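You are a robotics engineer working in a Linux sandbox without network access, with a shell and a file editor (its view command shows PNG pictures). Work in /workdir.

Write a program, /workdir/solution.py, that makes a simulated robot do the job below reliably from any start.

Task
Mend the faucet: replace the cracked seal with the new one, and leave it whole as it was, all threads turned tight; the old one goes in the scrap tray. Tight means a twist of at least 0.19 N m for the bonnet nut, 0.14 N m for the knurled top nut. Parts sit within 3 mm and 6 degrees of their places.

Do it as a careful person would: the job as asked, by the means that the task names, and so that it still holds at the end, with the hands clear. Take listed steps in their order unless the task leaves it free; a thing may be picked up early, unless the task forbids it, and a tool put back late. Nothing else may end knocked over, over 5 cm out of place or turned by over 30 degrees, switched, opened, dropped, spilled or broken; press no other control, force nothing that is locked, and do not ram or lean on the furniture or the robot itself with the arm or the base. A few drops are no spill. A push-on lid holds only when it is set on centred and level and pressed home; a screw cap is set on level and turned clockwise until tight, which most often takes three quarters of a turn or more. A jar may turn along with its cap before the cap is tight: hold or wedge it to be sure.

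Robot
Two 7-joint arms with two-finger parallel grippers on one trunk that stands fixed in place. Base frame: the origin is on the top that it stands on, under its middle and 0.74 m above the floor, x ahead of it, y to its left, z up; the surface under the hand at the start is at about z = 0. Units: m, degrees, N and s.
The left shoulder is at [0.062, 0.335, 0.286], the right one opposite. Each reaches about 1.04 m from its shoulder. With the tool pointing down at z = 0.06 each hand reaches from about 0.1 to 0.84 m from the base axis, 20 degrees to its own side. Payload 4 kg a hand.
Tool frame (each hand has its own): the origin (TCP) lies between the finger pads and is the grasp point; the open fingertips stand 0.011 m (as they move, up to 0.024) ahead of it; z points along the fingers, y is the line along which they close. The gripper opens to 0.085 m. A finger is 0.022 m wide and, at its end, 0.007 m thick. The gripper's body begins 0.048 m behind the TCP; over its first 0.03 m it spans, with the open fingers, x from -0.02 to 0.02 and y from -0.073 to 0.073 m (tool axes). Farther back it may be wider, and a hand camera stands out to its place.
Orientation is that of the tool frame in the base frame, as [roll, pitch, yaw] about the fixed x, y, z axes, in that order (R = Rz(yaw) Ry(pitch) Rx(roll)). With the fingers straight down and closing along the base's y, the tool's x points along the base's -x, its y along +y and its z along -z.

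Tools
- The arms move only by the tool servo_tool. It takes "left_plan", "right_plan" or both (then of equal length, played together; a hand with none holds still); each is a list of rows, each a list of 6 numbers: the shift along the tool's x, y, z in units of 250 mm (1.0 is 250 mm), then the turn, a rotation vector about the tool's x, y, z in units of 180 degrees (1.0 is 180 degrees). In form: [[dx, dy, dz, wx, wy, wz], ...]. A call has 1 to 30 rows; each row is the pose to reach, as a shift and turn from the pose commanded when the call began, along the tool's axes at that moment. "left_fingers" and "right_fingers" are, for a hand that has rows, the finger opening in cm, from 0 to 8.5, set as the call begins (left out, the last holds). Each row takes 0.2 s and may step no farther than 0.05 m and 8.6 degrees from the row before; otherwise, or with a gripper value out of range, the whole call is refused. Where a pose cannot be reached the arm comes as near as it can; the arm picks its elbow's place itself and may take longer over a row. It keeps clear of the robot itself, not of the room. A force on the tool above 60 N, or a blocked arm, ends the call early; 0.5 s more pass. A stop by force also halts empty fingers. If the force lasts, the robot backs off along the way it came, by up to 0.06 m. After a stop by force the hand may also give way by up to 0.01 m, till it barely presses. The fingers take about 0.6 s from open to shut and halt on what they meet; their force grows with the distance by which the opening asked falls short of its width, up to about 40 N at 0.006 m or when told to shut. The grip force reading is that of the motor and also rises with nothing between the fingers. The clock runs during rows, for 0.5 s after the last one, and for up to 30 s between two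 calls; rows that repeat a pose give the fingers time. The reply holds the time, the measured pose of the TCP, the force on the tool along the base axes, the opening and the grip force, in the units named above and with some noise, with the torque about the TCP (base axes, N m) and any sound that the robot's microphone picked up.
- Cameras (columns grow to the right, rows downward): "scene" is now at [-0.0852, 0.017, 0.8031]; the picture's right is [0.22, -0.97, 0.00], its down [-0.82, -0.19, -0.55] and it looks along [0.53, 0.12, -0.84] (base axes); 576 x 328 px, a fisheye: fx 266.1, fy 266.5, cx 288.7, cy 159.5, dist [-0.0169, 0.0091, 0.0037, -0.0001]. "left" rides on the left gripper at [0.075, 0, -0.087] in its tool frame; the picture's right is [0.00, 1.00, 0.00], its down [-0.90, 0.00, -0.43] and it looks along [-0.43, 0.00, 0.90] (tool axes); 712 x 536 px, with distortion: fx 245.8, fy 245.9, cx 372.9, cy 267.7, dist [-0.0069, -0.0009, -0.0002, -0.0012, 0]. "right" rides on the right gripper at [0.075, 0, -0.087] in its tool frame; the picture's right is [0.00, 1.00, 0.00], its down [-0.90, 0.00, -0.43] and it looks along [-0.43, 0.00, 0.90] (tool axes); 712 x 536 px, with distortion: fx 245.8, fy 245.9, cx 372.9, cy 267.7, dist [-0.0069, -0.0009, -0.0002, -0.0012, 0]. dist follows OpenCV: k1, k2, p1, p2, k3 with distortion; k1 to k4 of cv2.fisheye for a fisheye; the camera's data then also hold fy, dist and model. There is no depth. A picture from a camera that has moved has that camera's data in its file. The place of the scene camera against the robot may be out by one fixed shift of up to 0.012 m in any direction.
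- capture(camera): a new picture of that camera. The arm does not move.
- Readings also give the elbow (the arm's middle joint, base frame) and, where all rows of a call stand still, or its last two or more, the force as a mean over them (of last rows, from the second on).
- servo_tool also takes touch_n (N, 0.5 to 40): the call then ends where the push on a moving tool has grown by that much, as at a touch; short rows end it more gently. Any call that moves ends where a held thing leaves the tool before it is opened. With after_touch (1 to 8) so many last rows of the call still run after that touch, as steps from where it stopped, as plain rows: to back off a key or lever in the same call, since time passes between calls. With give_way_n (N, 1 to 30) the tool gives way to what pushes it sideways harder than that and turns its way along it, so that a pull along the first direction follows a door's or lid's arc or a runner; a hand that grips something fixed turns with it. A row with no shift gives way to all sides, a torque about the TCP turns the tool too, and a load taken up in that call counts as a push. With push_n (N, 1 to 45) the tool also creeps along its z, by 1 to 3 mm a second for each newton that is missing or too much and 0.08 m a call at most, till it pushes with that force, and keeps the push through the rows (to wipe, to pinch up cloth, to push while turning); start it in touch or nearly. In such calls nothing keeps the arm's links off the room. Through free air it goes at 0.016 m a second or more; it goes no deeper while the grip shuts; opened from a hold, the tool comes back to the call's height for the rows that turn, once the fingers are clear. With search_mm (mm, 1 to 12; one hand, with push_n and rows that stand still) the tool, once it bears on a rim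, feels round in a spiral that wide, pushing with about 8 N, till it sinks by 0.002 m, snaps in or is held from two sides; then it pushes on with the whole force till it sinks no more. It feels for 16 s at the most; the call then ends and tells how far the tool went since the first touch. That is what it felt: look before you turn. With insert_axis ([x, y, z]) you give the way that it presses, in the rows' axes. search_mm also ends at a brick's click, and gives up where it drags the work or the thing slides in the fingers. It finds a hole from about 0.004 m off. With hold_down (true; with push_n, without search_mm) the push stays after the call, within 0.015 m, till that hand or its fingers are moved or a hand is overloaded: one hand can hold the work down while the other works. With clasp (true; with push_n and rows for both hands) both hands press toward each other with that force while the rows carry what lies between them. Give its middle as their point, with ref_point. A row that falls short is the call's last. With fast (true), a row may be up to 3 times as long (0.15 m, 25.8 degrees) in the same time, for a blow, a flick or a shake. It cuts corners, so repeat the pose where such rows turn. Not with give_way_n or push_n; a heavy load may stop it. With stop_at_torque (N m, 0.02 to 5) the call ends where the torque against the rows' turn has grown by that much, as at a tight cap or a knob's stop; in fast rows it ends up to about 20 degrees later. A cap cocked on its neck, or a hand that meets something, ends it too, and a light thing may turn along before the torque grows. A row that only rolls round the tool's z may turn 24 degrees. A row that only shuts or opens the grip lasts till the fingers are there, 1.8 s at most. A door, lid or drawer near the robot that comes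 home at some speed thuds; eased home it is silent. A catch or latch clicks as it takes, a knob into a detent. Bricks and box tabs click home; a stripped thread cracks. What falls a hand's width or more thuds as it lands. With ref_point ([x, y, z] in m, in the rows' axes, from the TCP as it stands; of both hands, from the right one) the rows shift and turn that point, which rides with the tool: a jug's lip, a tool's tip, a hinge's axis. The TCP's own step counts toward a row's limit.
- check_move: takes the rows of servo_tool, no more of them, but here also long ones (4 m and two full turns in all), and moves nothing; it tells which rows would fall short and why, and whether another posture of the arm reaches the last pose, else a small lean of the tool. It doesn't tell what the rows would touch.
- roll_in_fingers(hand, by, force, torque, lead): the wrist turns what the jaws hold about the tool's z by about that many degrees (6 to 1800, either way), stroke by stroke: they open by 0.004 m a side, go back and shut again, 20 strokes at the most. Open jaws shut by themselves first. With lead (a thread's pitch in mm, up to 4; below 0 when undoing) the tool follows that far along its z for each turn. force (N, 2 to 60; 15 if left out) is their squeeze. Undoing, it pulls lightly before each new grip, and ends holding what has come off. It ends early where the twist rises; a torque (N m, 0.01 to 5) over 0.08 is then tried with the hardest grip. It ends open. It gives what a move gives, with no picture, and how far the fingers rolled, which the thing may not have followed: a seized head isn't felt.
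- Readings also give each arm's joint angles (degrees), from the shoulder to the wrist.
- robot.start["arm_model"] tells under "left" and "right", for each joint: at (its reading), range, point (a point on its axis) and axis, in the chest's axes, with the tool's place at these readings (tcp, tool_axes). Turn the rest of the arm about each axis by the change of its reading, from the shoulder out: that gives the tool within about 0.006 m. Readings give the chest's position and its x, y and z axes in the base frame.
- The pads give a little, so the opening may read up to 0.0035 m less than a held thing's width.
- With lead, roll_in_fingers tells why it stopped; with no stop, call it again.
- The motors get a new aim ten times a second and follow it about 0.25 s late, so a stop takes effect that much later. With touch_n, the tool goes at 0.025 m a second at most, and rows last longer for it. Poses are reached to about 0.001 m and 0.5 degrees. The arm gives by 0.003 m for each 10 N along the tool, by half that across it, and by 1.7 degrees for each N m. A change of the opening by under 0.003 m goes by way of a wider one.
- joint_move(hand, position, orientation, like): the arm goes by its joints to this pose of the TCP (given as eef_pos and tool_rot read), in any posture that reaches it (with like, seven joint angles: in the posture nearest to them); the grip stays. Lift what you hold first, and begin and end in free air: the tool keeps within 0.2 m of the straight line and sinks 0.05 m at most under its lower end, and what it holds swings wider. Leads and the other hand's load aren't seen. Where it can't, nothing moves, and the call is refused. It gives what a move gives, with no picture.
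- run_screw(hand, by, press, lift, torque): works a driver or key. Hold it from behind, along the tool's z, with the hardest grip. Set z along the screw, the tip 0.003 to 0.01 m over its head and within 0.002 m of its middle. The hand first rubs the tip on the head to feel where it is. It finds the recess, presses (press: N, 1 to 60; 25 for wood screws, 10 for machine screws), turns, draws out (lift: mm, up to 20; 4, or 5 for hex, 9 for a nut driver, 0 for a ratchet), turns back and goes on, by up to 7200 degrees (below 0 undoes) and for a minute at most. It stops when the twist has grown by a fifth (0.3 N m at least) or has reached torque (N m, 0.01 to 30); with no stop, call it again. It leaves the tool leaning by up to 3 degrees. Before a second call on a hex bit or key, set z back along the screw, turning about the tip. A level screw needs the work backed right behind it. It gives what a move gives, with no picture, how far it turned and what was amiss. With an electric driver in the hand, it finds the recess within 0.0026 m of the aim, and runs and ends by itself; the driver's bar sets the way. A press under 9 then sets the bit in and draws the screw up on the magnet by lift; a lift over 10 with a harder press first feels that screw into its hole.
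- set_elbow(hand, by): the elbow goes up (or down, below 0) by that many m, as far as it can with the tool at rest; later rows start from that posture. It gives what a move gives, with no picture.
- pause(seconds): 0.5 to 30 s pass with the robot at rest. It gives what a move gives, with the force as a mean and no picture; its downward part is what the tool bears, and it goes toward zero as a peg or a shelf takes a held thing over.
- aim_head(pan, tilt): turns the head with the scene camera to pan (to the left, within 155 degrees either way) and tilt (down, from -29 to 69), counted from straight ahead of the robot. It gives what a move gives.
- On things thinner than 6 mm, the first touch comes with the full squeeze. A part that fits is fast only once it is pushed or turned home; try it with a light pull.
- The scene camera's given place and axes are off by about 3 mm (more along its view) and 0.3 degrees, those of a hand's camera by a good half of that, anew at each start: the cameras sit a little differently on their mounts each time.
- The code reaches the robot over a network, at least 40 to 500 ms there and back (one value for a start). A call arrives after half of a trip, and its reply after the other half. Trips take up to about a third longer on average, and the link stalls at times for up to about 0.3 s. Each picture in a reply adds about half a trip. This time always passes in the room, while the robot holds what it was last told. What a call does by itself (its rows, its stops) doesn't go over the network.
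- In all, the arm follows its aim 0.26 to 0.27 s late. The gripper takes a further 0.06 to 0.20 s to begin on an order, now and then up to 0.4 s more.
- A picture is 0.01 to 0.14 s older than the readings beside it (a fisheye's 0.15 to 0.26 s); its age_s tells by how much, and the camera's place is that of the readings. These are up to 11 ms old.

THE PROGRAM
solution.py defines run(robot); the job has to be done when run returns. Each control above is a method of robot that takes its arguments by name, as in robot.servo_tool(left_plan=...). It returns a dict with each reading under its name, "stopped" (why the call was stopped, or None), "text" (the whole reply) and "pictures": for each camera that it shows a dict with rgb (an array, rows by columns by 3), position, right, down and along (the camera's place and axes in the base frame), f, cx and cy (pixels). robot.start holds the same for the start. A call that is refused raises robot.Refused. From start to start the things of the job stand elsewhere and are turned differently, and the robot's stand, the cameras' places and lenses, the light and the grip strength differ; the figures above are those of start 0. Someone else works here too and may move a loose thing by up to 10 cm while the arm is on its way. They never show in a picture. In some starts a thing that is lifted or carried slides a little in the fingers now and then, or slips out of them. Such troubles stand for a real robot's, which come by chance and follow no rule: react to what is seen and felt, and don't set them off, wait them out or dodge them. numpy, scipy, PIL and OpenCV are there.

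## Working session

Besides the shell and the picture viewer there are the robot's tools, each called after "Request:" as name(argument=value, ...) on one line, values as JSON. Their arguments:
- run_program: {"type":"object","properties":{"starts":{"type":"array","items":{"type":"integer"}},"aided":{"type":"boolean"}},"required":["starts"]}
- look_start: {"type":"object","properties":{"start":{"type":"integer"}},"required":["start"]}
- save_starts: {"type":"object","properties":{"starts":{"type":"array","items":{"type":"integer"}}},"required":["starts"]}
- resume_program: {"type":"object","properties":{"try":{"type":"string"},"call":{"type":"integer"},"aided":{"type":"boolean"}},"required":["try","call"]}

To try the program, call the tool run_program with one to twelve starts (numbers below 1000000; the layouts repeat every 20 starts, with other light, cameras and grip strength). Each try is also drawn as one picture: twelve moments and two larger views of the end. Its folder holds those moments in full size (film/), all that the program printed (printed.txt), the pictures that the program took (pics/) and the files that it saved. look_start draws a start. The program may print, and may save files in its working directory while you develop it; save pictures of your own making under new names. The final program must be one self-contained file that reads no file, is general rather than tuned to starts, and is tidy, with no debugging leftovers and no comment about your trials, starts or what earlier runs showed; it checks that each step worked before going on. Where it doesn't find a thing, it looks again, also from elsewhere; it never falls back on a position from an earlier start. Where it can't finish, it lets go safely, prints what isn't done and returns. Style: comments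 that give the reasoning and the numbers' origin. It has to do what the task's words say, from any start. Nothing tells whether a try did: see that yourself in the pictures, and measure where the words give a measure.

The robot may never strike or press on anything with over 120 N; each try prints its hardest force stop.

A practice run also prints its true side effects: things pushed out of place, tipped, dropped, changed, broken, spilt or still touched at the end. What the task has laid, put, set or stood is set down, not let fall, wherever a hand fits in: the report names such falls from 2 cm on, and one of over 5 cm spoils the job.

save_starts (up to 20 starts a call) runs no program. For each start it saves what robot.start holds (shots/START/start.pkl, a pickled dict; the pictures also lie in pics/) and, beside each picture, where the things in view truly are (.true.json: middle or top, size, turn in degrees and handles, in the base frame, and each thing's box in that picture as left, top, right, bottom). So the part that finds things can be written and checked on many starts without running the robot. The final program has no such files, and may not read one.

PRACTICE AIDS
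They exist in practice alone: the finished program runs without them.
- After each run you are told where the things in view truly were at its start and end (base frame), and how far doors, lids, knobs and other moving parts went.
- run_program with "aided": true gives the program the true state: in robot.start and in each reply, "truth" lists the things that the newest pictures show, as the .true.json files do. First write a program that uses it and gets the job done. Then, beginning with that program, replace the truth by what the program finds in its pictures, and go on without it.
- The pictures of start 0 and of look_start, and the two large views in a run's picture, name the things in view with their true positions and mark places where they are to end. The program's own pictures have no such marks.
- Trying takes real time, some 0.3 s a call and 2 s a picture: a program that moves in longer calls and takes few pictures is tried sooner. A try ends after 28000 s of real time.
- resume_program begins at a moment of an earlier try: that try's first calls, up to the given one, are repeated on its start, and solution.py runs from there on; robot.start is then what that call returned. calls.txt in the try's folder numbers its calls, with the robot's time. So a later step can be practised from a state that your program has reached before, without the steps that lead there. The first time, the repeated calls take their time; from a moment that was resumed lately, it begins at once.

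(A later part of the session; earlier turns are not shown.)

```bash
cd /workdir; ls -la . src dev old/src_016; cat src/a_core.py
```

```text
.:
total 80
drwxr-xr-x  9 agent agent  4096 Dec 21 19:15 .
drwxr-xr-x 22 root  root   4096 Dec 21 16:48 ..
drwxr-xr-x  2 agent agent  4096 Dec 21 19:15 dev
drwxr-xr-x  3 agent agent  4096 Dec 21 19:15 old
drwxr-xr-x  2 agent agent  4096 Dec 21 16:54 pics
drwxr-xr-x 50 agent agent  4096 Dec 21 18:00 runs
drwxr-xr-x 22 agent agent  4096 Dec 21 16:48 shots
-rw-r--r--  1 agent agent 44392 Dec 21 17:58 solution.py
drwxr-xr-x  2 agent agent  4096 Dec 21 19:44 src
drwxr-xr-x  3 agent agent  4096 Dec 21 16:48 start0

dev:
total 116
drwxr-xr-x 2 agent agent 4096 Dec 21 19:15 .
drwxr-xr-x 9 agent agent 4096 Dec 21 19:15 ..
-rw-r--r-- 1 agent agent 1457 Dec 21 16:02 cam.py
-rw-r--r-- 1 agent agent 1103 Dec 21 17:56 data.py
-rw-r--r-- 1 agent agent 1086 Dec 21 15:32 e1.py
-rw-r--r-- 1 agent agent 1056 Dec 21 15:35 e2.py
-rw-r--r-- 1 agent agent 1006 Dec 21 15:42 e3.py
-rw-r--r-- 1 agent agent 1732 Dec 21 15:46 e4.py
-rw-r--r-- 1 agent agent 1451 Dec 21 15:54 e5.py
-rw-r--r-- 1 agent agent 2043 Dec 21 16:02 e6.py
-rw-r--r-- 1 agent agent 2725 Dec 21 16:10 e7.py
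-rw-r--r-- 1 agent agent 1692 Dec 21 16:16 e8.py
-rw-r--r-- 1 agent agent 2562 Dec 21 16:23 e9.py
-rw-r--r-- 1 agent agent 4089 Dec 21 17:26 fake.py
-rw-r--r-- 1 agent agent  354 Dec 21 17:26 fk.sh
-rw-r--r-- 1 agent agent 2737 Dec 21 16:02 kin.py
-rwxr-xr-x 1 agent agent   88 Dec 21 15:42 last.sh
-rwxr-xr-x 1 agent agent  156 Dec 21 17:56 lg.sh
-rw-r--r-- 1 agent agent 2764 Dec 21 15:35 lib0.py
-rw-r--r-- 1 agent agent 3743 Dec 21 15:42 lib1.py
-rw-r--r-- 1 agent agent 7067 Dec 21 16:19 lib2.py
-rw-r--r-- 1 agent agent  697 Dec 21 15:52 mont.py
-rw-r--r-- 1 agent agent 1107 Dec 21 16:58 s1.py
-rw-r--r-- 1 agent agent 1002 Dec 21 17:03 s2.py
-rw-r--r-- 1 agent agent 2003 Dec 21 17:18 s3.py
-rw-r--r-- 1 agent agent  672 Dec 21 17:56 slides.py
-rw-r--r-- 1 agent agent 1276 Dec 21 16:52 t_ik.py
-rw-r--r-- 1 agent agent 2927 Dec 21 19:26 vt.py

old/src_016:
total 68
drwxr-xr-x 2 agent agent  4096 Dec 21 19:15 .
drwxr-xr-x 3 agent agent  4096 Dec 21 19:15 ..
-rw-r--r-- 1 agent agent  8792 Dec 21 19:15 a_core.py
-rw-r--r-- 1 agent agent  8262 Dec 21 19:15 b_plan.py
-rw-r--r-- 1 agent agent  4321 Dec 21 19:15 c_truth.py
-rw-r--r-- 1 agent agent 22689 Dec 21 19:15 d_job.py
-rw-r--r-- 1 agent agent   328 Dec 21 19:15 e_aided.py

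src:
total 76
drwxr-xr-x 2 agent agent  4096 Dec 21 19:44 .
drwxr-xr-x 9 agent agent  4096 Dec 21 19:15 ..
-rw-r--r-- 1 agent agent 12371 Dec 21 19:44 a_core.py
-rw-r--r-- 1 agent agent  9761 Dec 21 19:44 b_see.py
-rw-r--r-- 1 agent agent 12968 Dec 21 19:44 c_bench.py
-rw-r--r-- 1 agent agent 22689 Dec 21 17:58 d_job.py
"""Mend the faucet: take it apart, swap the cracked seal for the new one, build it up again.

The left hand does the work. Things are found by fitting their shapes to pictures; the close fits
and the threads go by touch. A part that slips or is moved is looked for and fetched again.
"""
import copy
import itertools
from dataclasses import dataclass

import cv2
import numpy as np
from scipy import ndimage
from scipy.spatial.transform import Rotation

UP = np.array([0.0, 0.0, 1.0])


class Mishap(Exception):
    """A step has gone wrong, and may work when it is tried again."""


class Trouble(Exception):
    """Something that the program cannot put right."""


# ---------------------------------------------------------------- geometry
# A pose is a pair: a position and a rotation matrix. Angles are in degrees.

def expm(w):
    return Rotation.from_rotvec(w, degrees=True).as_matrix()


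def logm(R):
    return Rotation.from_matrix(R).as_rotvec(degrees=True)


def rot_x(angle):
    return expm([angle, 0, 0])


def rot_y(angle):
    return expm([0, angle, 0])


def rot_z(angle):
    return expm([0, 0, angle])


def compose(a, b):
    return a[0] + a[1] @ b[0], a[1] @ b[1]


def inverse(pose):
    return -pose[1].T @ pose[0], pose[1].T


def placed(points, pose):
    return pose[0] + points @ pose[1].T


def unit(v):
    return v / (np.linalg.norm(v, axis=-1, keepdims=True) + 1e-12)


def wrap(angle):
    return (angle + 180) % 360 - 180


def bearing(v):
    return np.degrees(np.arctan2(v[1], v[0]))


def slant(v):
    """The angle between a unit vector and straight up."""
    return np.degrees(np.arccos(np.clip(v[2], -1, 1)))


def apart(a, b):
    """The distance as seen from above."""
    return np.linalg.norm((a - b)[..., :2], axis=-1)


def at_height(p, z):
    return np.array([p[0], p[1], z])


def grid(centre, reach, step):
    ticks = np.arange(-reach, reach + step / 2, step)
    return centre + np.stack([*np.meshgrid(ticks, ticks), np.zeros((len(ticks),) * 2)], -1)


def corners(*sides):
    return np.array(list(itertools.product(*sides)))


def pointing(yaw, tilt=0.0):
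    """Tool axes for fingers that point down. The hand's camera looks along `yaw`.
    A tilt swings the fingers toward that yaw and so lowers the camera; below 0 it raises it."""
    return rot_z(yaw) @ rot_y(-tilt) @ np.diag([-1.0, 1.0, -1.0])


def yaw_of(R):
    return np.degrees(np.arctan2(-R[0, 1], R[1, 1]))


def way_out(R):
    """The way in which open fingers leave a part: as steeply up as the plane of the pads allows."""
    return unit(UP - R[2, 1] * R[:, 1])


def straight(start, p, R=None, step=0.045):
    """Poses in even steps, each within a row's limits (0.05 m, 8.6 degrees)."""
    p0, R0 = start
    R = R0 if R is None else R
    turn = wrap(yaw_of(R) - yaw_of(R0))
    lean = logm(R0.T @ rot_z(-turn) @ R)
    n = int(max(1, np.ceil(np.linalg.norm(p - p0) / step), np.ceil((abs(turn) + np.linalg.norm(lean)) / 8.3)))
    return [(p0 + (p - p0) * t, rot_z(turn * t) @ R0 @ expm(lean * t)) for t in np.arange(1, n + 1) / n]


def rolled(start, angle):
    """Poses that only roll about the tool's z; such a row may turn 24 degrees."""
    n = int(max(1, np.ceil(abs(angle) / 23.5)))
    return [(start[0], start[1] @ rot_z(angle * t)) for t in np.arange(1, n + 1) / n]


# ---------------------------------------------------------------- the arm

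# Each move ends about 0.5 mm and 0.15 degrees (one sigma) off its aim.
WOBBLE = np.diag([0.0005 ** 2] * 3 + [0.15 ** 2] * 3)
WRIST_BEHIND = 0.31           # from the TCP, in the arm's model
WRIST_REACH = (0.26, 0.705)   # from the shoulder, with the elbow well inside its range
WRIST_ROLL = 165              # either way; any farther, and the arm swings its elbow to make up for it
CARRY = 0.19                  # TCP height at which the hand and a small part clear the faucet's top (0.137)


def tip_ahead(width):
    """How far the fingertips stand ahead of the TCP. They ride on links of 57 mm,
    which gives the stated 11 mm when open and 24 mm when nearly shut."""
    return np.sqrt(0.0571 ** 2 - (width / 2 - 0.005) ** 2) - 0.0321


def hand_points(opening, width):
    """Points all over a hand that shuts from `opening` to `width`, in the tool frame, from its stated measures."""
    half, points = opening / 2, []
    boxes = [(0.009, (-0.011, 0.011), (half, half + 0.007), (-0.02, tip_ahead(width))),   # pad
             (0.012, (-0.018, 0.018), (half, half + 0.03), (-0.048, -0.022)),             # its links
             (0.009, (-0.022, 0.022), (0, 0.073), (-0.055, -0.048)),                      # palm
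             (0.015, (0.045, 0.105), (0, 0.045), (-0.12, -0.075)),                        # camera
             (0.025, (-0.045, 0.045), (0, 0.055), (-0.3, -0.085))]                        # wrist
    for step, *box in boxes:
        points.append(corners(*[np.linspace(low, high, int(np.ceil((high - low) / step)) + 1) for low, high in box]))
    points = np.vstack(points)
    return np.vstack([points, points * [1, -1, 1]])


def hand_outlines(width):
    """The convex pieces of the hand that its own camera sees, in the tool frame."""
    half, tip = width / 2, tip_ahead(width)
    pad = np.vstack([corners((-0.012, 0.012), (half, half + 0.009), (tip - 0.04, tip + 0.001)),
                     corners((-0.012, 0.012), [half + 0.022], [tip - 0.022])])
    links = np.vstack([corners((-0.02, 0.02), (half - 0.002, half + 0.026), [tip - 0.038]),
                       corners((-0.02, 0.02), (0.005, 0.07), [-0.065])])
    palm = corners((-0.025, 0.025), (-0.045, 0.045), (-0.065, -0.049))
    return [palm, pad, links, pad * [1, -1, 1], links * [1, -1, 1]]


class Arm:
    """Moves one hand to poses given in the base frame.

    servo_tool counts rows from the commanded pose, which is not reported. It is carried
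    along here as `aim`, and a Kalman filter ties it to the readings whenever the hand is free.
    """

    def __init__(self, robot, side):
        self.robot, self.side = robot, side
        start = robot.start
        self.shoulder = start["chest position"] + np.array(start["chest axes"]).T @ start["arm_model"][side]["point"][1]
        self.note(start)
        self.aim, self.doubt = (self.pos, self.rot), WOBBLE.copy()
        self.hold = None

    def note(self, reply):
        def reading(name):
            return np.array(reply[f"{self.side}_{name}"], float)
        self.pos, self.force, self.torque = reading("eef_pos"), reading("wrist_force"), reading("torque")
        self.rot = Rotation.from_euler("xyz", reading("tool_rot"), degrees=True).as_matrix()
        self.width = float(reading("width"))
        self.last_joint = reading("joint angles")[6] * np.sign(self.shoulder[1])  # the right arm reads mirrored

    def rows(self, poses):
        p0, R0 = self.aim
        rows = [[*map(float, R0.T @ (p - p0) / 0.25), *map(float, logm(R0.T @ R) / 180)] for p, R in poses]
        return {f"{self.side}_plan": rows}

    def follow_aim(self, poses, stop, bound):
        """Works out the commanded pose after a call."""
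        p, R = poses[-1]
        shift = p - self.aim[0]
        if stop and "row's line" in stop and np.linalg.norm(shift) > 1e-4:
            # After a touch the command stays on the path, as far along as the tool got.
            along = unit(shift)
            p, R = min(poses, key=lambda pose: np.linalg.norm(pose[0] - self.pos))
            p = p + along * ((self.pos - p) @ along)
            self.doubt[:3, :3] += np.outer(along, along) * 0.001 ** 2
        elif stop:
            p, R, self.doubt = self.pos, self.rot, WOBBLE.copy()
        else:
            spread = np.eye(6)
            spread[:3, 3:] = -np.cross(np.eye(3), np.radians(shift))
            self.doubt = spread @ self.doubt @ spread.T + WOBBLE * (0.02 + np.linalg.norm(shift))
            if not bound and np.linalg.norm(self.force) < 3.2:  # the spout weighs 2 N
                error = np.r_[self.pos - p, logm(self.rot @ R.T)]
                if np.linalg.norm(error[:3]) > 0.003 or np.linalg.norm(error[3:]) > 1:
                    self.doubt += 4 * np.diag(error ** 2)
                gain = self.doubt @ np.linalg.inv(self.doubt + WOBBLE)
                fix, self.doubt = gain @ error, self.doubt - gain @ self.doubt
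                p, R = p + fix[:3], expm(fix[3:]) @ R
        self.aim = (p, R)

    def play(self, poses, fingers=None, rest=1, bound=False, **guards):
        """Runs the poses, then `rest` still rows, and says whether one of the guards ended them early.
        `bound` says that the hand holds something fixed, which pulls it off its aim."""
        poses = poses + poses[-1:] * rest
        poses, later = poses[:30], poses[30:]
        opening = {} if fingers is None else {f"{self.side}_fingers": round(100 * fingers, 2)}
        reply = self.robot.servo_tool(**self.rows(poses), **opening, **guards)
        self.note(reply)
        stop = reply["stopped"] or ("the pose is out of reach" if "out of reach" in reply["text"] else "")
        self.follow_aim(poses, stop, bound or bool(later))
        if self.hold and ("left the tool" in stop or self.width < self.hold.width - 0.004):
            self.hold = None
            raise Mishap("it has slipped out of the fingers")
        if stop and not guards:
            raise Mishap(stop)
        return bool(stop) or bool(later) and self.play(later, None, 0, bound, **guards)

    def move(self, p, R=None, step=0.045, **options):
        return self.play(straight(self.aim, p, R, step), **options)

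    def rise(self, z, **options):
        return self.move(at_height(self.aim[0], z), **options)

    def grip(self, opening):
        self.play([self.aim], opening, rest=0, bound=True)

    def winding_at(self, p, R):
        """How far the wrist is rolled from its middle in this pose; with the elbow up, its last joint's angle."""
        return wrap(180 - yaw_of(R) + bearing(p - self.shoulder))

    def winding(self):
        return self.last_joint + wrap(self.winding_at(*self.aim) - self.last_joint)

    def yaw_for(self, p, winding):
        return 180 + bearing(p - self.shoulder) - winding

    def drawn_in(self, p):
        """The point nearest to p, at its height, where the hand can stand upright."""
        outward = at_height(p - self.shoulder, 0)
        above = p[2] + WRIST_BEHIND - self.shoulder[2]
        least, most = np.sqrt(np.maximum(0, np.square(WRIST_REACH) - above ** 2)) + [0.001, -0.001]
        return p - outward + unit(outward) * np.clip(np.linalg.norm(outward), least, most)

    def route(self, p, R):
        """Poses that lead to this one. For a large turn the hand stands upright, swings along with
        the arm, and rolls at the goal, the way round that keeps the wrist within its range."""
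        p0, R0 = self.aim
        turn = wrap(yaw_of(R) - yaw_of(R0))
        swing = wrap(bearing(p - self.shoulder) - bearing(p0 - self.shoulder))
        lean = max(slant(-R0[:, 2]), slant(-R[:, 2]))
        if abs(self.winding() + swing - turn) < 180 and abs(turn) < (100 if lean < 30 else 45):
            return straight(self.aim, p, R)
        poses = straight(self.aim, self.drawn_in(p0), pointing(yaw_of(R0)))
        poses += straight(poses[-1], self.drawn_in(p), pointing(yaw_of(R0) + swing))
        poses += rolled(poses[-1], self.winding_at(p, R) - self.winding())
        return poses + straight(poses[-1], p, R)

    def spans(self, p, R):
        """A quick guess whether the arm gets to this pose, and to the one at carrying height over it."""
        above = at_height(p, max(p[2], CARRY))
        spans = [np.linalg.norm(q - WRIST_BEHIND * R[:, 2] - self.shoulder) for q in (above, p)]
        return WRIST_REACH[0] < min(spans) and max(spans) < WRIST_REACH[1] and abs(self.winding_at(p, R)) < WRIST_ROLL

    def reaches(self, p, R):
        above = at_height(p, max(p[2], CARRY))
        poses = self.route(above, R)[2::3][:28] + [(above, R), (p, R)]
        return "fall short" not in self.robot.check_move(**self.rows(poses))["text"]

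    def travel(self, p, R, **options):
        self.play(self.route(p, R), **options)

    def relax(self):
        """Stands the hand upright, with the wrist in its middle and the elbow up."""
        p = self.drawn_in(self.aim[0])
        self.travel(p, pointing(self.yaw_for(p, 0)))
        self.note(self.robot.set_elbow(hand=self.side, by=0.3))
```

```bash
cd /workdir; cat src/b_see.py
```

```text
# ---------------------------------------------------------------- pictures

# Colours as (log red/green, log blue/green), counted from the table's: that cancels light and colour cast.
TINTS = {"table": (0, 0), "wood": (0.38, -0.19), "red": (0.95, -0.05), "yellow": (0.28, -0.66), "grey": (0.14, 0.15)}
# Greys are told apart by their brightness, as the log of its ratio to the table's.
SHADES = {"light": (-0.35, 9), "dark": (-9, 0.1)}


def sample(image, pixels):
    """The image's values at these (column, row) pairs, interpolated; 0 outside."""
    flat = pixels.reshape(-1, 2)
    padded = np.zeros((len(flat) // 1024 + 1, 1024, 2), np.float32)
    padded.reshape(-1, 2)[:len(flat)] = flat
    values = cv2.remap(image, padded, None, cv2.INTER_LINEAR).reshape(-1, *image.shape[2:])
    return values[:len(flat)].reshape(pixels.shape[:-1] + image.shape[2:])


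class Picture:
    """A picture, its camera, and how much each pixel looks like each material."""

    def __init__(self, shot, ground, hidden=()):
        """`ground` are points of which a good part lie on the bare table; `hidden` are outlines to leave out."""
        self.position = np.array(shot["position"])
        self.axes = np.array([shot["right"], shot["down"], shot["along"]])
        self.focal = np.array([shot["f"], shot["fy"]])
        self.centre = np.array([shot["cx"], shot["cy"]]) - 0.5  # counted from the first pixel's middle, not its corner
        self.lens, self.fisheye = np.array(shot["dist"]), shot["model"] == "fisheye"
        self.usable = np.ones(shot["rgb"].shape[:2], np.float32)
        self.usable = self.without(hidden).usable
        # The 6 grey levels keep the noise of dark pixels from showing as colour.
        red, green, blue = np.log(cv2.GaussianBlur(shot["rgb"].astype(np.float32), (0, 0), 0.6) + 6).transpose(2, 0, 1)
        self.colour = np.dstack([red - green, blue - green, green])
        self.colour -= self.table_colour(ground)
        distances = np.array([np.hypot(self.colour[..., 0] - u, self.colour[..., 1] - v) for u, v in TINTS.values()])
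        odds = np.exp((distances.min(0) - distances) / 0.04)
        self.looks = dict(zip(TINTS, odds / odds.sum(0)))
        for name, (low, high) in SHADES.items():
            inside = np.minimum(self.colour[..., 2] - low, high - self.colour[..., 2])
            self.looks[name] = self.looks["grey"] * np.clip(inside / 0.3 + 0.5, 0, 1)

    def table_colour(self, ground):
        """The table is the greenest thing in the room."""
        seen = self.at(self.colour, ground)[self.shows(ground)]
        if not len(seen):
            raise Mishap("the picture shows no table")
        greenness = -seen[:, :2].sum(1)
        first = np.median(seen[greenness >= np.percentile(greenness, 75)], 0)
        off = np.linalg.norm((seen - first)[:, :2], axis=1)
        return np.median(seen[off <= off.min() + 0.08], 0)

    def project(self, points):
        x, y, z = np.moveaxis((points - self.position) @ self.axes.T, -1, 0)
        x, y, k = x / np.maximum(z, 0.01), y / np.maximum(z, 0.01), self.lens
        if self.fisheye:
            angle = np.arctan(np.hypot(x, y) + 1e-9)
            scale = angle * np.polyval([*k[::-1], 1], angle ** 2) / np.tan(angle)
            return np.stack([x * scale, y * scale], -1) * self.focal + self.centre
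        r2 = np.minimum(x * x + y * y, 5)  # beyond the picture's corners the polynomial would fold back
        scale = 1 + r2 * (k[0] + r2 * (k[1] + r2 * k[4])) + 2 * (k[2] * y + k[3] * x)
        return np.stack([x * scale + k[3] * r2, y * scale + k[2] * r2], -1) * self.focal + self.centre

    def at(self, image, points):
        return sample(image, self.project(points))

    def shows(self, points):
        return self.at(self.usable, points) > 0.99

    def shows_bare(self, points):
        """The table's tint varies by 0.03 from place to place, and shadows only darken it."""
        colour = self.at(self.colour, points)
        return self.shows(points) & (np.hypot(colour[..., 0], colour[..., 1]) < 0.085) & (colour[..., 2] < 0.5)

    def without(self, outlines):
        """This picture, less what lies within the convex outline of each set of points."""
        rest = copy.copy(self)
        rest.usable = self.usable.copy()
        for points in outlines:
            if ((points - self.position) @ self.axes[2]).min() > 0.005:
                cv2.fillConvexPoly(rest.usable, cv2.convexHull(self.project(points).round().astype(np.int32)), 0)
        return rest


# ---------------------------------------------------------------- shapes, and where they fit a picture
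# A mesh is a stack of rings of points, in m; the functions that make them take mm.

def lathe(profile, facets=24):
    """A turned part from its (radius, height), counted anticlockwise round its section."""
    angles = (np.arange(facets) + 0.5) * 2 * np.pi / facets
    return np.array([[(r * np.cos(a), r * np.sin(a), z) for a in angles] for r, z in profile]) / 1000


def sleeve(outer, inner, height):
    return lathe([(inner, 0), (outer, 0), (outer, height), (inner, height), (inner, 0), (outer, 0)])


def block(length, width, height):
    return lathe([(0, 0), (1, 0), (1, height), (0, height)], 4) * [length / 2 ** 0.5, width / 2 ** 0.5, 1]


def pipe(path, radius):
    """A pipe along these (x, z), shut at its far end."""
    path = np.array([(x, 0, z) for x, z in path]) / 1000
    circle = lathe([(radius, 0)], 12)[0]
    rings = [p + np.outer(circle[:, 0], np.cross([0, 1, 0], along)) + circle * [0, 1, 0]
             for p, along in zip(path, unit(np.gradient(path, axis=0)))]
    return np.array(rings + [np.tile(path[-1], (len(circle), 1))])


class Shape:
    """A thing's look, and points on the edges of its meshes with the normals of the faces that meet there."""

    def __init__(self, look, *meshes):
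        edges, rows = [], []
        for rings in meshes:
            turned = np.roll(rings, -1, 1)
            faces = unit(np.cross(turned[1:] - rings[:-1], rings[1:] - turned[:-1]))
            edges.append(np.stack([rings[:-1], rings[1:], faces, np.roll(faces, 1, 1)], 2).reshape(-1, 4, 3))
            edges.append(np.stack([rings[1:-1], turned[1:-1], faces[:-1], faces[1:]], 2).reshape(-1, 4, 3))
        for a, b, one, other in np.vstack(edges):
            n = int(np.ceil(np.linalg.norm(b - a) / 0.007))
            if one @ other < 0.999:
                rows += [(a + (b - a) * (k + 0.5) / n, (b - a) / n, one, other) for k in range(n)]
        self.points, self.runs, self.one, self.other = np.moveaxis(np.array(rows), 1, 0)
        self.look, self.middle = look, self.points.mean(0)
        self.sharp = (self.one * self.other).sum(1) < 0.8

    def match(self, picture, feet, turns, span):
        """For each pose: (agreement, length), summed over the edges that the picture should show.

        Pixels `span` to either side of an edge should differ, and along the outline the inner one
        should have the thing's look and the outer one not. Each of the two counts up to 1.
        """
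        eyes = np.einsum("nij,ni->nj", turns, picture.position - feet)
        faced = [eyes @ normals.T > (normals * self.points).sum(1) for normals in (self.one, self.other)]
        pose, edge = np.nonzero((faced[0] != faced[1]) | (faced[0] & self.sharp))
        outline = faced[0][pose, edge] != faced[1][pose, edge]
        sight = eyes[pose] - self.points[edge]
        across = np.cross(self.runs[edge], unit(sight))
        length = np.linalg.norm(across, axis=1)
        outward = np.sign((across * (self.one + self.other)[edge]).sum(1))
        across *= (outward * span * np.linalg.norm(sight, axis=1) / picture.focal[0] / (length + 1e-9))[:, None]
        sides = np.stack([self.points[edge] - across, self.points[edge] + across])
        pixels = picture.project(feet[pose] + np.einsum("nij,snj->sni", turns[pose], sides))
        colours, looks = sample(picture.colour, pixels), sample(picture.looks[self.look], pixels)
        contrast = np.linalg.norm((colours[0] - colours[1]) * [2, 2, 1], axis=1)
        agreement = contrast / (contrast + 0.3) + outline * (looks[0] - looks[1])
        length *= sample(picture.usable, pixels).min(0) > 0.99
        return np.bincount(pose, agreement * length, len(feet)), np.bincount(pose, length, len(feet))

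    def scores(self, pictures, feet, turns, span):
        """The mean agreement; 2 cm of blank edge in each picture keep a mere glimpse from scoring high."""
        found = []
        for k in range(0, len(feet), 500):
            agreement, length = np.sum([self.match(p, feet[k:k + 500], turns[k:k + 500], span) for p in pictures], 0)
            found.append(agreement / (length + 0.02 * len(pictures)))
        return np.concatenate(found)

    def fit(self, pictures, poses, spread, spans=(4, 4, 2.5, 2.5, 1.5, 1.5, 1, 1, 1, 1)):
        """(score, pose) of the best fit near these poses, by a random search that narrows from round to round.
        `spread` is its first width along and about the base's axes."""
        random = np.random.default_rng(0)
        feet, turns = np.reshape(poses[0], (-1, 3)), np.reshape(poses[1], (-1, 3, 3))
        for k, span in enumerate(spans):
            best = np.argsort(-self.scores(pictures, feet, turns, span))[:max(32 >> k // 2, 3)]
            chosen = np.resize(best, 256)
            steps = random.normal(size=(256, 6)) * spread * 0.72 ** k
            steps[:len(best)] = 0
            middles = feet[chosen] + turns[chosen] @ self.middle + steps[:, :3]
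            turns = expm(steps[:, 3:]) @ turns[chosen]
            feet = middles - turns @ self.middle
        scores = self.scores(pictures, feet, turns, spans[-1])
        return scores.max(), (feet[scores.argmax()], turns[scores.argmax()])
```

```bash
cd /workdir; cat src/c_bench.py
```

```text
# ---------------------------------------------------------------- the faucet and its parts
# The measures come from the hand camera's pictures and from touch.

LEAN = 38.0          # of the hand at a low part: lets the palm pass the stem, and keeps the camera off the table
MOST_LEAN = 66.0     # any more, and the wrist comes too close to the table
THREAD_TURNS = 6     # both nuts
POST = [(0.03, 0.009), (0.019, 0.075), (0.012, 0.083), (0.005, 0.128)]  # (radius, top): flange, body, cartridge, stem
BOARD = Shape("wood", block(220, 90, 6))
BOARD_MIDDLE, BOARD_TOP = -0.04, 0.006   # counted from the post along the spout
TABS = (-0.161, 0.081)                   # that hold the board down
PEG, PEG_TOP = -0.11, 0.039
TRAY = Shape("yellow", block(118, 98, 26))
TRAY_INSIDE, TRAY_TOP, TRAY_FLOOR = np.array([0.055, 0.045]), 0.026, 0.004
TUBE = [(24, 22), (36, 23), (47, 26), (59, 31), (84, 45), (112, 60), (124, 63), (137, 60), (146, 50), (150, 36), (150, 24)]
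TUBE_GRIP = np.array([0.052, 0.0, 0.0235])      # from the spout's foot to the tube, near its centre of mass
TUBE_SLOPE = 24.0
SPOUT_PARKED = -75.0                            # its turn on the peg: clear of post, tray and the leaning hand
SAG_ON_POST, SAG_ON_PEG = 2.0, 17.5             # its weight tips it as far as the play allows
FOOT_ON_PEG = np.array([-0.0033, 0.0, 0.0128])  # from the peg's place, as it hangs there


@dataclass(eq=False)
class Grasp:
    """Where the hand stands in a part's own frame, and how far it opens to get there."""
    pose: tuple
    opening: float


@dataclass(eq=False)
class Part:
    """A part of the faucet. Its frame has the origin at its foot, the middle of its underside, and z along its hole."""
    name: str
    shape: Shape
    width: float              # between the pads
    height: float
    seat: float               # height of the foot when it sits on the faucet
    entry: float              # height of the foot where its hole has to find a close fit
    bite: float = 0.002       # how far above the foot the pads end
    tilt: float = 0.0         # of the hand, which has to lean where the post would meet its palm
    turn: float = None        # where its x points on the faucet, counted from the spout; None if it is round
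    rests: tuple = ((0, 0),)  # the ways in which it can lie, as turns about its x and y
    pitch: float = 0.0        # of its thread
    least_twist: float = 0.0  # N m that the task asks for
    on_post: bool = True
    pose: tuple = None        # while it is loose and its place is known
    lost_at: np.ndarray = None

    def lose(self, near):
        self.on_post, self.pose, self.lost_at = False, None, at_height(near, 0)

    def rest_turns(self):
        return np.array([rot_y(y) @ rot_x(x) for x, y in self.rests])

    def standing(self, spot, turn):
        """Its pose when it is turned this way and its lowest point is level with `spot`."""
        return spot - UP * (self.shape.points @ turn[2]).min(), turn

    def rim_grasp(self, yaw, tilt):
        """The pads' lowest corner lies on the part's axis, just above its foot."""
        R = pointing(yaw, tilt)
        lowest = [0.011 * np.sign(tilt), 0, tip_ahead(self.width)]
        return Grasp((self.bite * UP - R @ lowest, R), self.width + 0.016)

    def tube_grasp(self, yaw, tilt, roll=0):
        """The pads end 16 mm past the tube's middle. A rolled hand opens less, for its lower finger's sake."""
        R = expm(roll * rot_y(-TUBE_SLOPE)[:, 0]) @ pointing(yaw, tilt)
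        return Grasp((TUBE_GRIP - R[:, 2] * (tip_ahead(self.width) - 0.016), R), self.width + (0.01 if roll else 0.02))

    def work_grasps(self):
        """Those with which it can be taken off the post and put on, best first."""
        if self.name == "spout":
            # Best, the hand leans over the tube. Close to the shoulder the arm cannot fold that far.
            return [self.tube_grasp(0, -25), self.tube_grasp(180, -10), self.tube_grasp(180, 0)]
        return [self.rim_grasp(yaw, self.tilt) for yaw in ((0,) if self.turn is None else (180, 0))]

    def other_grasps(self):
        """Those that serve to move or turn it when it lies badly."""
        if self.name == "spout":
            rolls = [0] + [side * roll for roll in (25, 45, 55, 62, 75, 90, 115) for side in (1, -1)]
            stances = ((0, 0), (0, -25), (0, 20), (0, -40), (180, -10), (180, -35))
            return [self.tube_grasp(yaw, tilt, roll) for roll in rolls for yaw, tilt in stances]
        yaws = (0,) if self.turn is None else (180, 0)
        upright = [self.rim_grasp(yaw, tilt) for tilt in (0, -25, LEAN, -45, -55) for yaw in yaws]
        if len(self.rests) == 1:
            return upright
        middle = self.height / 2 * UP
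        turns = [rot_x(180)] + ([] if self.turn is None else [rot_x(90), rot_x(-90)])
        over = [Grasp(compose((middle - turn @ middle, turn), grasp.pose), grasp.opening) for turn in turns for grasp in upright]
        return upright + sorted(over, key=lambda grasp: slant(-grasp.pose[1][:, 2]))


def make_parts():
    """In the order in which they come off."""
    any_way = ((0, 0), (0, 90), (0, 180))
    nut = Shape("dark", lathe([(3.5, 3), (3.5, 0), (11.8, 0), (11.8, 17), (0, 17)]))
    lever = Shape("light", lathe([(0, 0), (14.5, 0), (14.5, 15), (12.5, 17), (0, 17)]),
                  lathe([(7.3, 17), (6.3, 17), (6.3, 14)], 4), block(61, 11, 7) + [0.0445, 0, 0.008])
    dome = Shape("light", lathe([(18, 3), (18, 0), (23.5, 0), (23.5, 10), (18.5, 17), (8, 17), (8, 14)]))
    bonnet = Shape("yellow", lathe([(19, 3), (19, 0), (25, 0), (25, 20), (16.5, 20), (16.5, 28), (8, 28), (8, 25)]))
    spout = Shape("light", sleeve(24, 18.7, 34), pipe(TUBE, 9.2))
    parts = [
        Part("top nut", nut, 0.024, 0.017, 0.120, 0.128, 0.0023, rests=any_way, pitch=0.001, least_twist=0.14),
        Part("lever", lever, 0.023, 0.017, 0.103, 0.115, turn=90, rests=((0, 0), (90, 0), (-90, 0), (180, 0))),
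        Part("dome", dome, 0.048, 0.017, 0.086, 0.093, rests=any_way),
        Part("bonnet nut", bonnet, 0.05, 0.028, 0.0645, 0.076, 0.004, rests=any_way, pitch=0.0015, least_twist=0.19),
        Part("glide ring", Shape("light", sleeve(23.5, 18.5, 11)), 0.047, 0.011, 0.053, 0.075, 0.003, LEAN),
        Part("spout", spout, 0.0187, 0.034, 0.019, 0.075, turn=0, rests=((90, 5), (-90, 5))),
        Part("cracked seal", Shape("dark", sleeve(24, 18.5, 10)), 0.048, 0.010, 0.009, 0.075, tilt=LEAN),
        Part("new seal", Shape("red", sleeve(24, 18.5, 10)), 0.048, 0.010, 0.009, 0.075, tilt=LEAN, on_post=False),
    ]
    return {part.name: part for part in parts}


# ---------------------------------------------------------------- the table
# Obstacles are upright cylinders: rows of (x, y, radius, height).

def posts(a, b, radius, height):
    n = int(np.linalg.norm(b - a) / max(radius, 0.008)) + 2
    return np.array([(*p[:2], radius, height) for p in np.linspace(a, b, n)])


def pillars(points):
    return np.insert(points[::3], 2, 0.003, axis=1)


def clearance(points, obstacles, most=0.03):
    """The least gap between these points and the obstacles, beside or above them, up to `most`."""
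    low, high = points.min(0) - most, points.max(0) + most
    o = obstacles[((obstacles[:, :2] + obstacles[:, 2:3] > low[:2]) & (obstacles[:, :2] - obstacles[:, 2:3] < high[:2])).all(1)]
    points = points[points[:, 2] < o[:, 3].max(initial=0) + most].astype(np.float32)
    o = o.astype(np.float32)
    beside = np.hypot(points[:, None, 0] - o[:, 0], points[:, None, 1] - o[:, 1]) - o[:, 2]
    return float(np.maximum(beside, points[:, None, 2] - o[:, 3]).min(initial=most))


class Bench:
    """What is known of the table and the things on it."""

    def __init__(self):
        self.parts = make_parts()
        self.axis = self.heading = None   # the faucet's post, and where the spout points
        self.tray = None                  # its pose
        self.outline = None               # of the table top
        self.others = np.zeros((0, 4))    # obstacles that are no part of the job
        self.shunned = []                 # spots that turned out not to be free

    def place(self, ahead, aside=0.0, z=0.0):
        """A point counted from the post: ahead along the spout, aside along the lever."""
        return self.axis + rot_z(self.heading) @ [ahead, aside, z]

    def seat(self, part):
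        sag = SAG_ON_POST if part.name == "spout" else 0
        return self.place(0, 0, part.seat), rot_z(self.heading + (part.turn or 0)) @ rot_y(sag)

    def on_peg(self, heading):
        return self.place(PEG) + rot_z(heading) @ FOOT_ON_PEG, rot_z(heading) @ rot_y(SAG_ON_PEG)

    def in_tray(self, points, margin=0.0):
        return (abs(placed(points, inverse(self.tray))[..., :2]) < TRAY_INSIDE + margin).all(-1)

    def on_board(self, points, margin=0.0):
        local = (points - self.place(BOARD_MIDDLE)) @ rot_z(self.heading)
        return (abs(local[..., :2]) < BOARD.points[:, :2].max(0) + margin).all(-1)

    def floor(self, points, margin=0.0):
        return np.where(self.on_board(points, margin), BOARD_TOP, TRAY_FLOOR * self.in_tray(points))

    def from_edge(self, points):
        """How far these points lie within the table's outline."""
        sides = unit(np.roll(self.outline, -1, 0) - self.outline)
        offsets = points[..., None, :2] - self.outline
        return (sides[:, 0] * offsets[..., 1] - sides[:, 1] * offsets[..., 0]).min(-1)

    def is_open(self, points, margin=0.0):
        """Whether these points are on the table and off all that is no part of the job."""
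        good = self.from_edge(points) > margin
        for x, y, radius, _ in self.others:
            good &= np.hypot(points[..., 0] - x, points[..., 1] - y) > radius + margin
        return good

    def bodies(self, without=None):
        """The parts whose place is known, each with the points of its surface."""
        return [(part, placed(part.shape.points, self.seat(part) if part.on_post else part.pose))
                for part in self.parts.values() if part is not without and (part.on_post or part.pose)]

    def outlines(self, without=None, with_post=True):
        """Known things that hide a part in a picture, or could be taken for it."""
        found = [points for part, points in self.bodies(without) if with_post or not part.on_post]
        found += [placed(block(26, 26, 6).reshape(-1, 3), (self.place(x), rot_z(self.heading))) for x in TABS]
        if with_post:
            found += [self.axis + lathe([(1000 * r, 0), (1000 * r, 1000 * top)]).reshape(-1, 3) for r, top in POST]
        return found

    def obstacles(self, without=None, at_post=False):
        """All that the hand has to keep off, less the part it is after and, if it works there, the post's base."""
        found = [self.others, [(*self.place(PEG)[:2], 0.014, PEG_TOP)], [(*self.place(x)[:2], 0.014, 0.006) for x in TABS]]
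        found.append([(*self.axis[:2], *level) for level in POST[-1 if at_post else 0:]])
        for part, points in self.bodies(without):
            found.append(pillars(points[apart(points, self.axis) > 0.03] if part.on_post and at_post else points))
        rim = placed(np.array([(1, 1, 0), (1, -1, 0), (-1, -1, 0), (-1, 1, 0)]) * [*TRAY_INSIDE + 0.002, 0], self.tray)
        found += [posts(a, b, 0.004, TRAY_TOP) for a, b in zip(rim, np.roll(rim, 1, 0))]
        return np.vstack(found)

    def taken(self, part):
        """Where this part must not be stood: on other things, or where the spout and the leaning hand need room."""
        spout, seal = self.parts["spout"], self.parts["new seal"]
        found = [self.obstacles(part), [(*self.tray[0][:2], 0.08, 1)], posts(self.axis, self.place(0, -0.14), 0.04, 1)]
        found += [posts(self.place(TABS[0], aside), self.place(TABS[1], aside), 0.016, 1) for aside in (-0.03, 0.03)]
        found += [pillars(placed(spout.shape.points, pose)) for pose in (self.seat(spout), self.on_peg(self.heading + SPOUT_PARKED))]
        found += [[(*spot[:2], 0.03, 1)] for spot in self.shunned]
        if seal.pose and part is not seal:
            found.append([(*seal.pose[0][:2], 0.045, 1)])
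        return np.vstack(found) * [1, 1, 1, 0] + [0, 0, 0, 1]

    def free_spots(self, part, shoulder):
        """Places on the table with room round them, nearest to the faucet first."""
        spots = grid(self.axis, 0.36, 0.015).reshape(-1, 3)
        taken = self.taken(part)
        gap = np.min([apart(spots, thing) - thing[2] for thing in taken], 0)
        from_others = np.min([apart(spots, thing) - thing[2] for thing in self.others], 0)
        inside = self.from_edge(spots)
        good = (gap > part.width / 2 + 0.028) & (inside > 0.07)
        cost = apart(spots, self.axis) + np.maximum(0, 0.13 - inside) + np.maximum(0, 0.16 - from_others)
        cost += 3 * np.maximum(0, abs(apart(spots, shoulder) - 0.47) - 0.12)  # where the hand can lean any way
        return spots[good][np.argsort(cost[good])]
```

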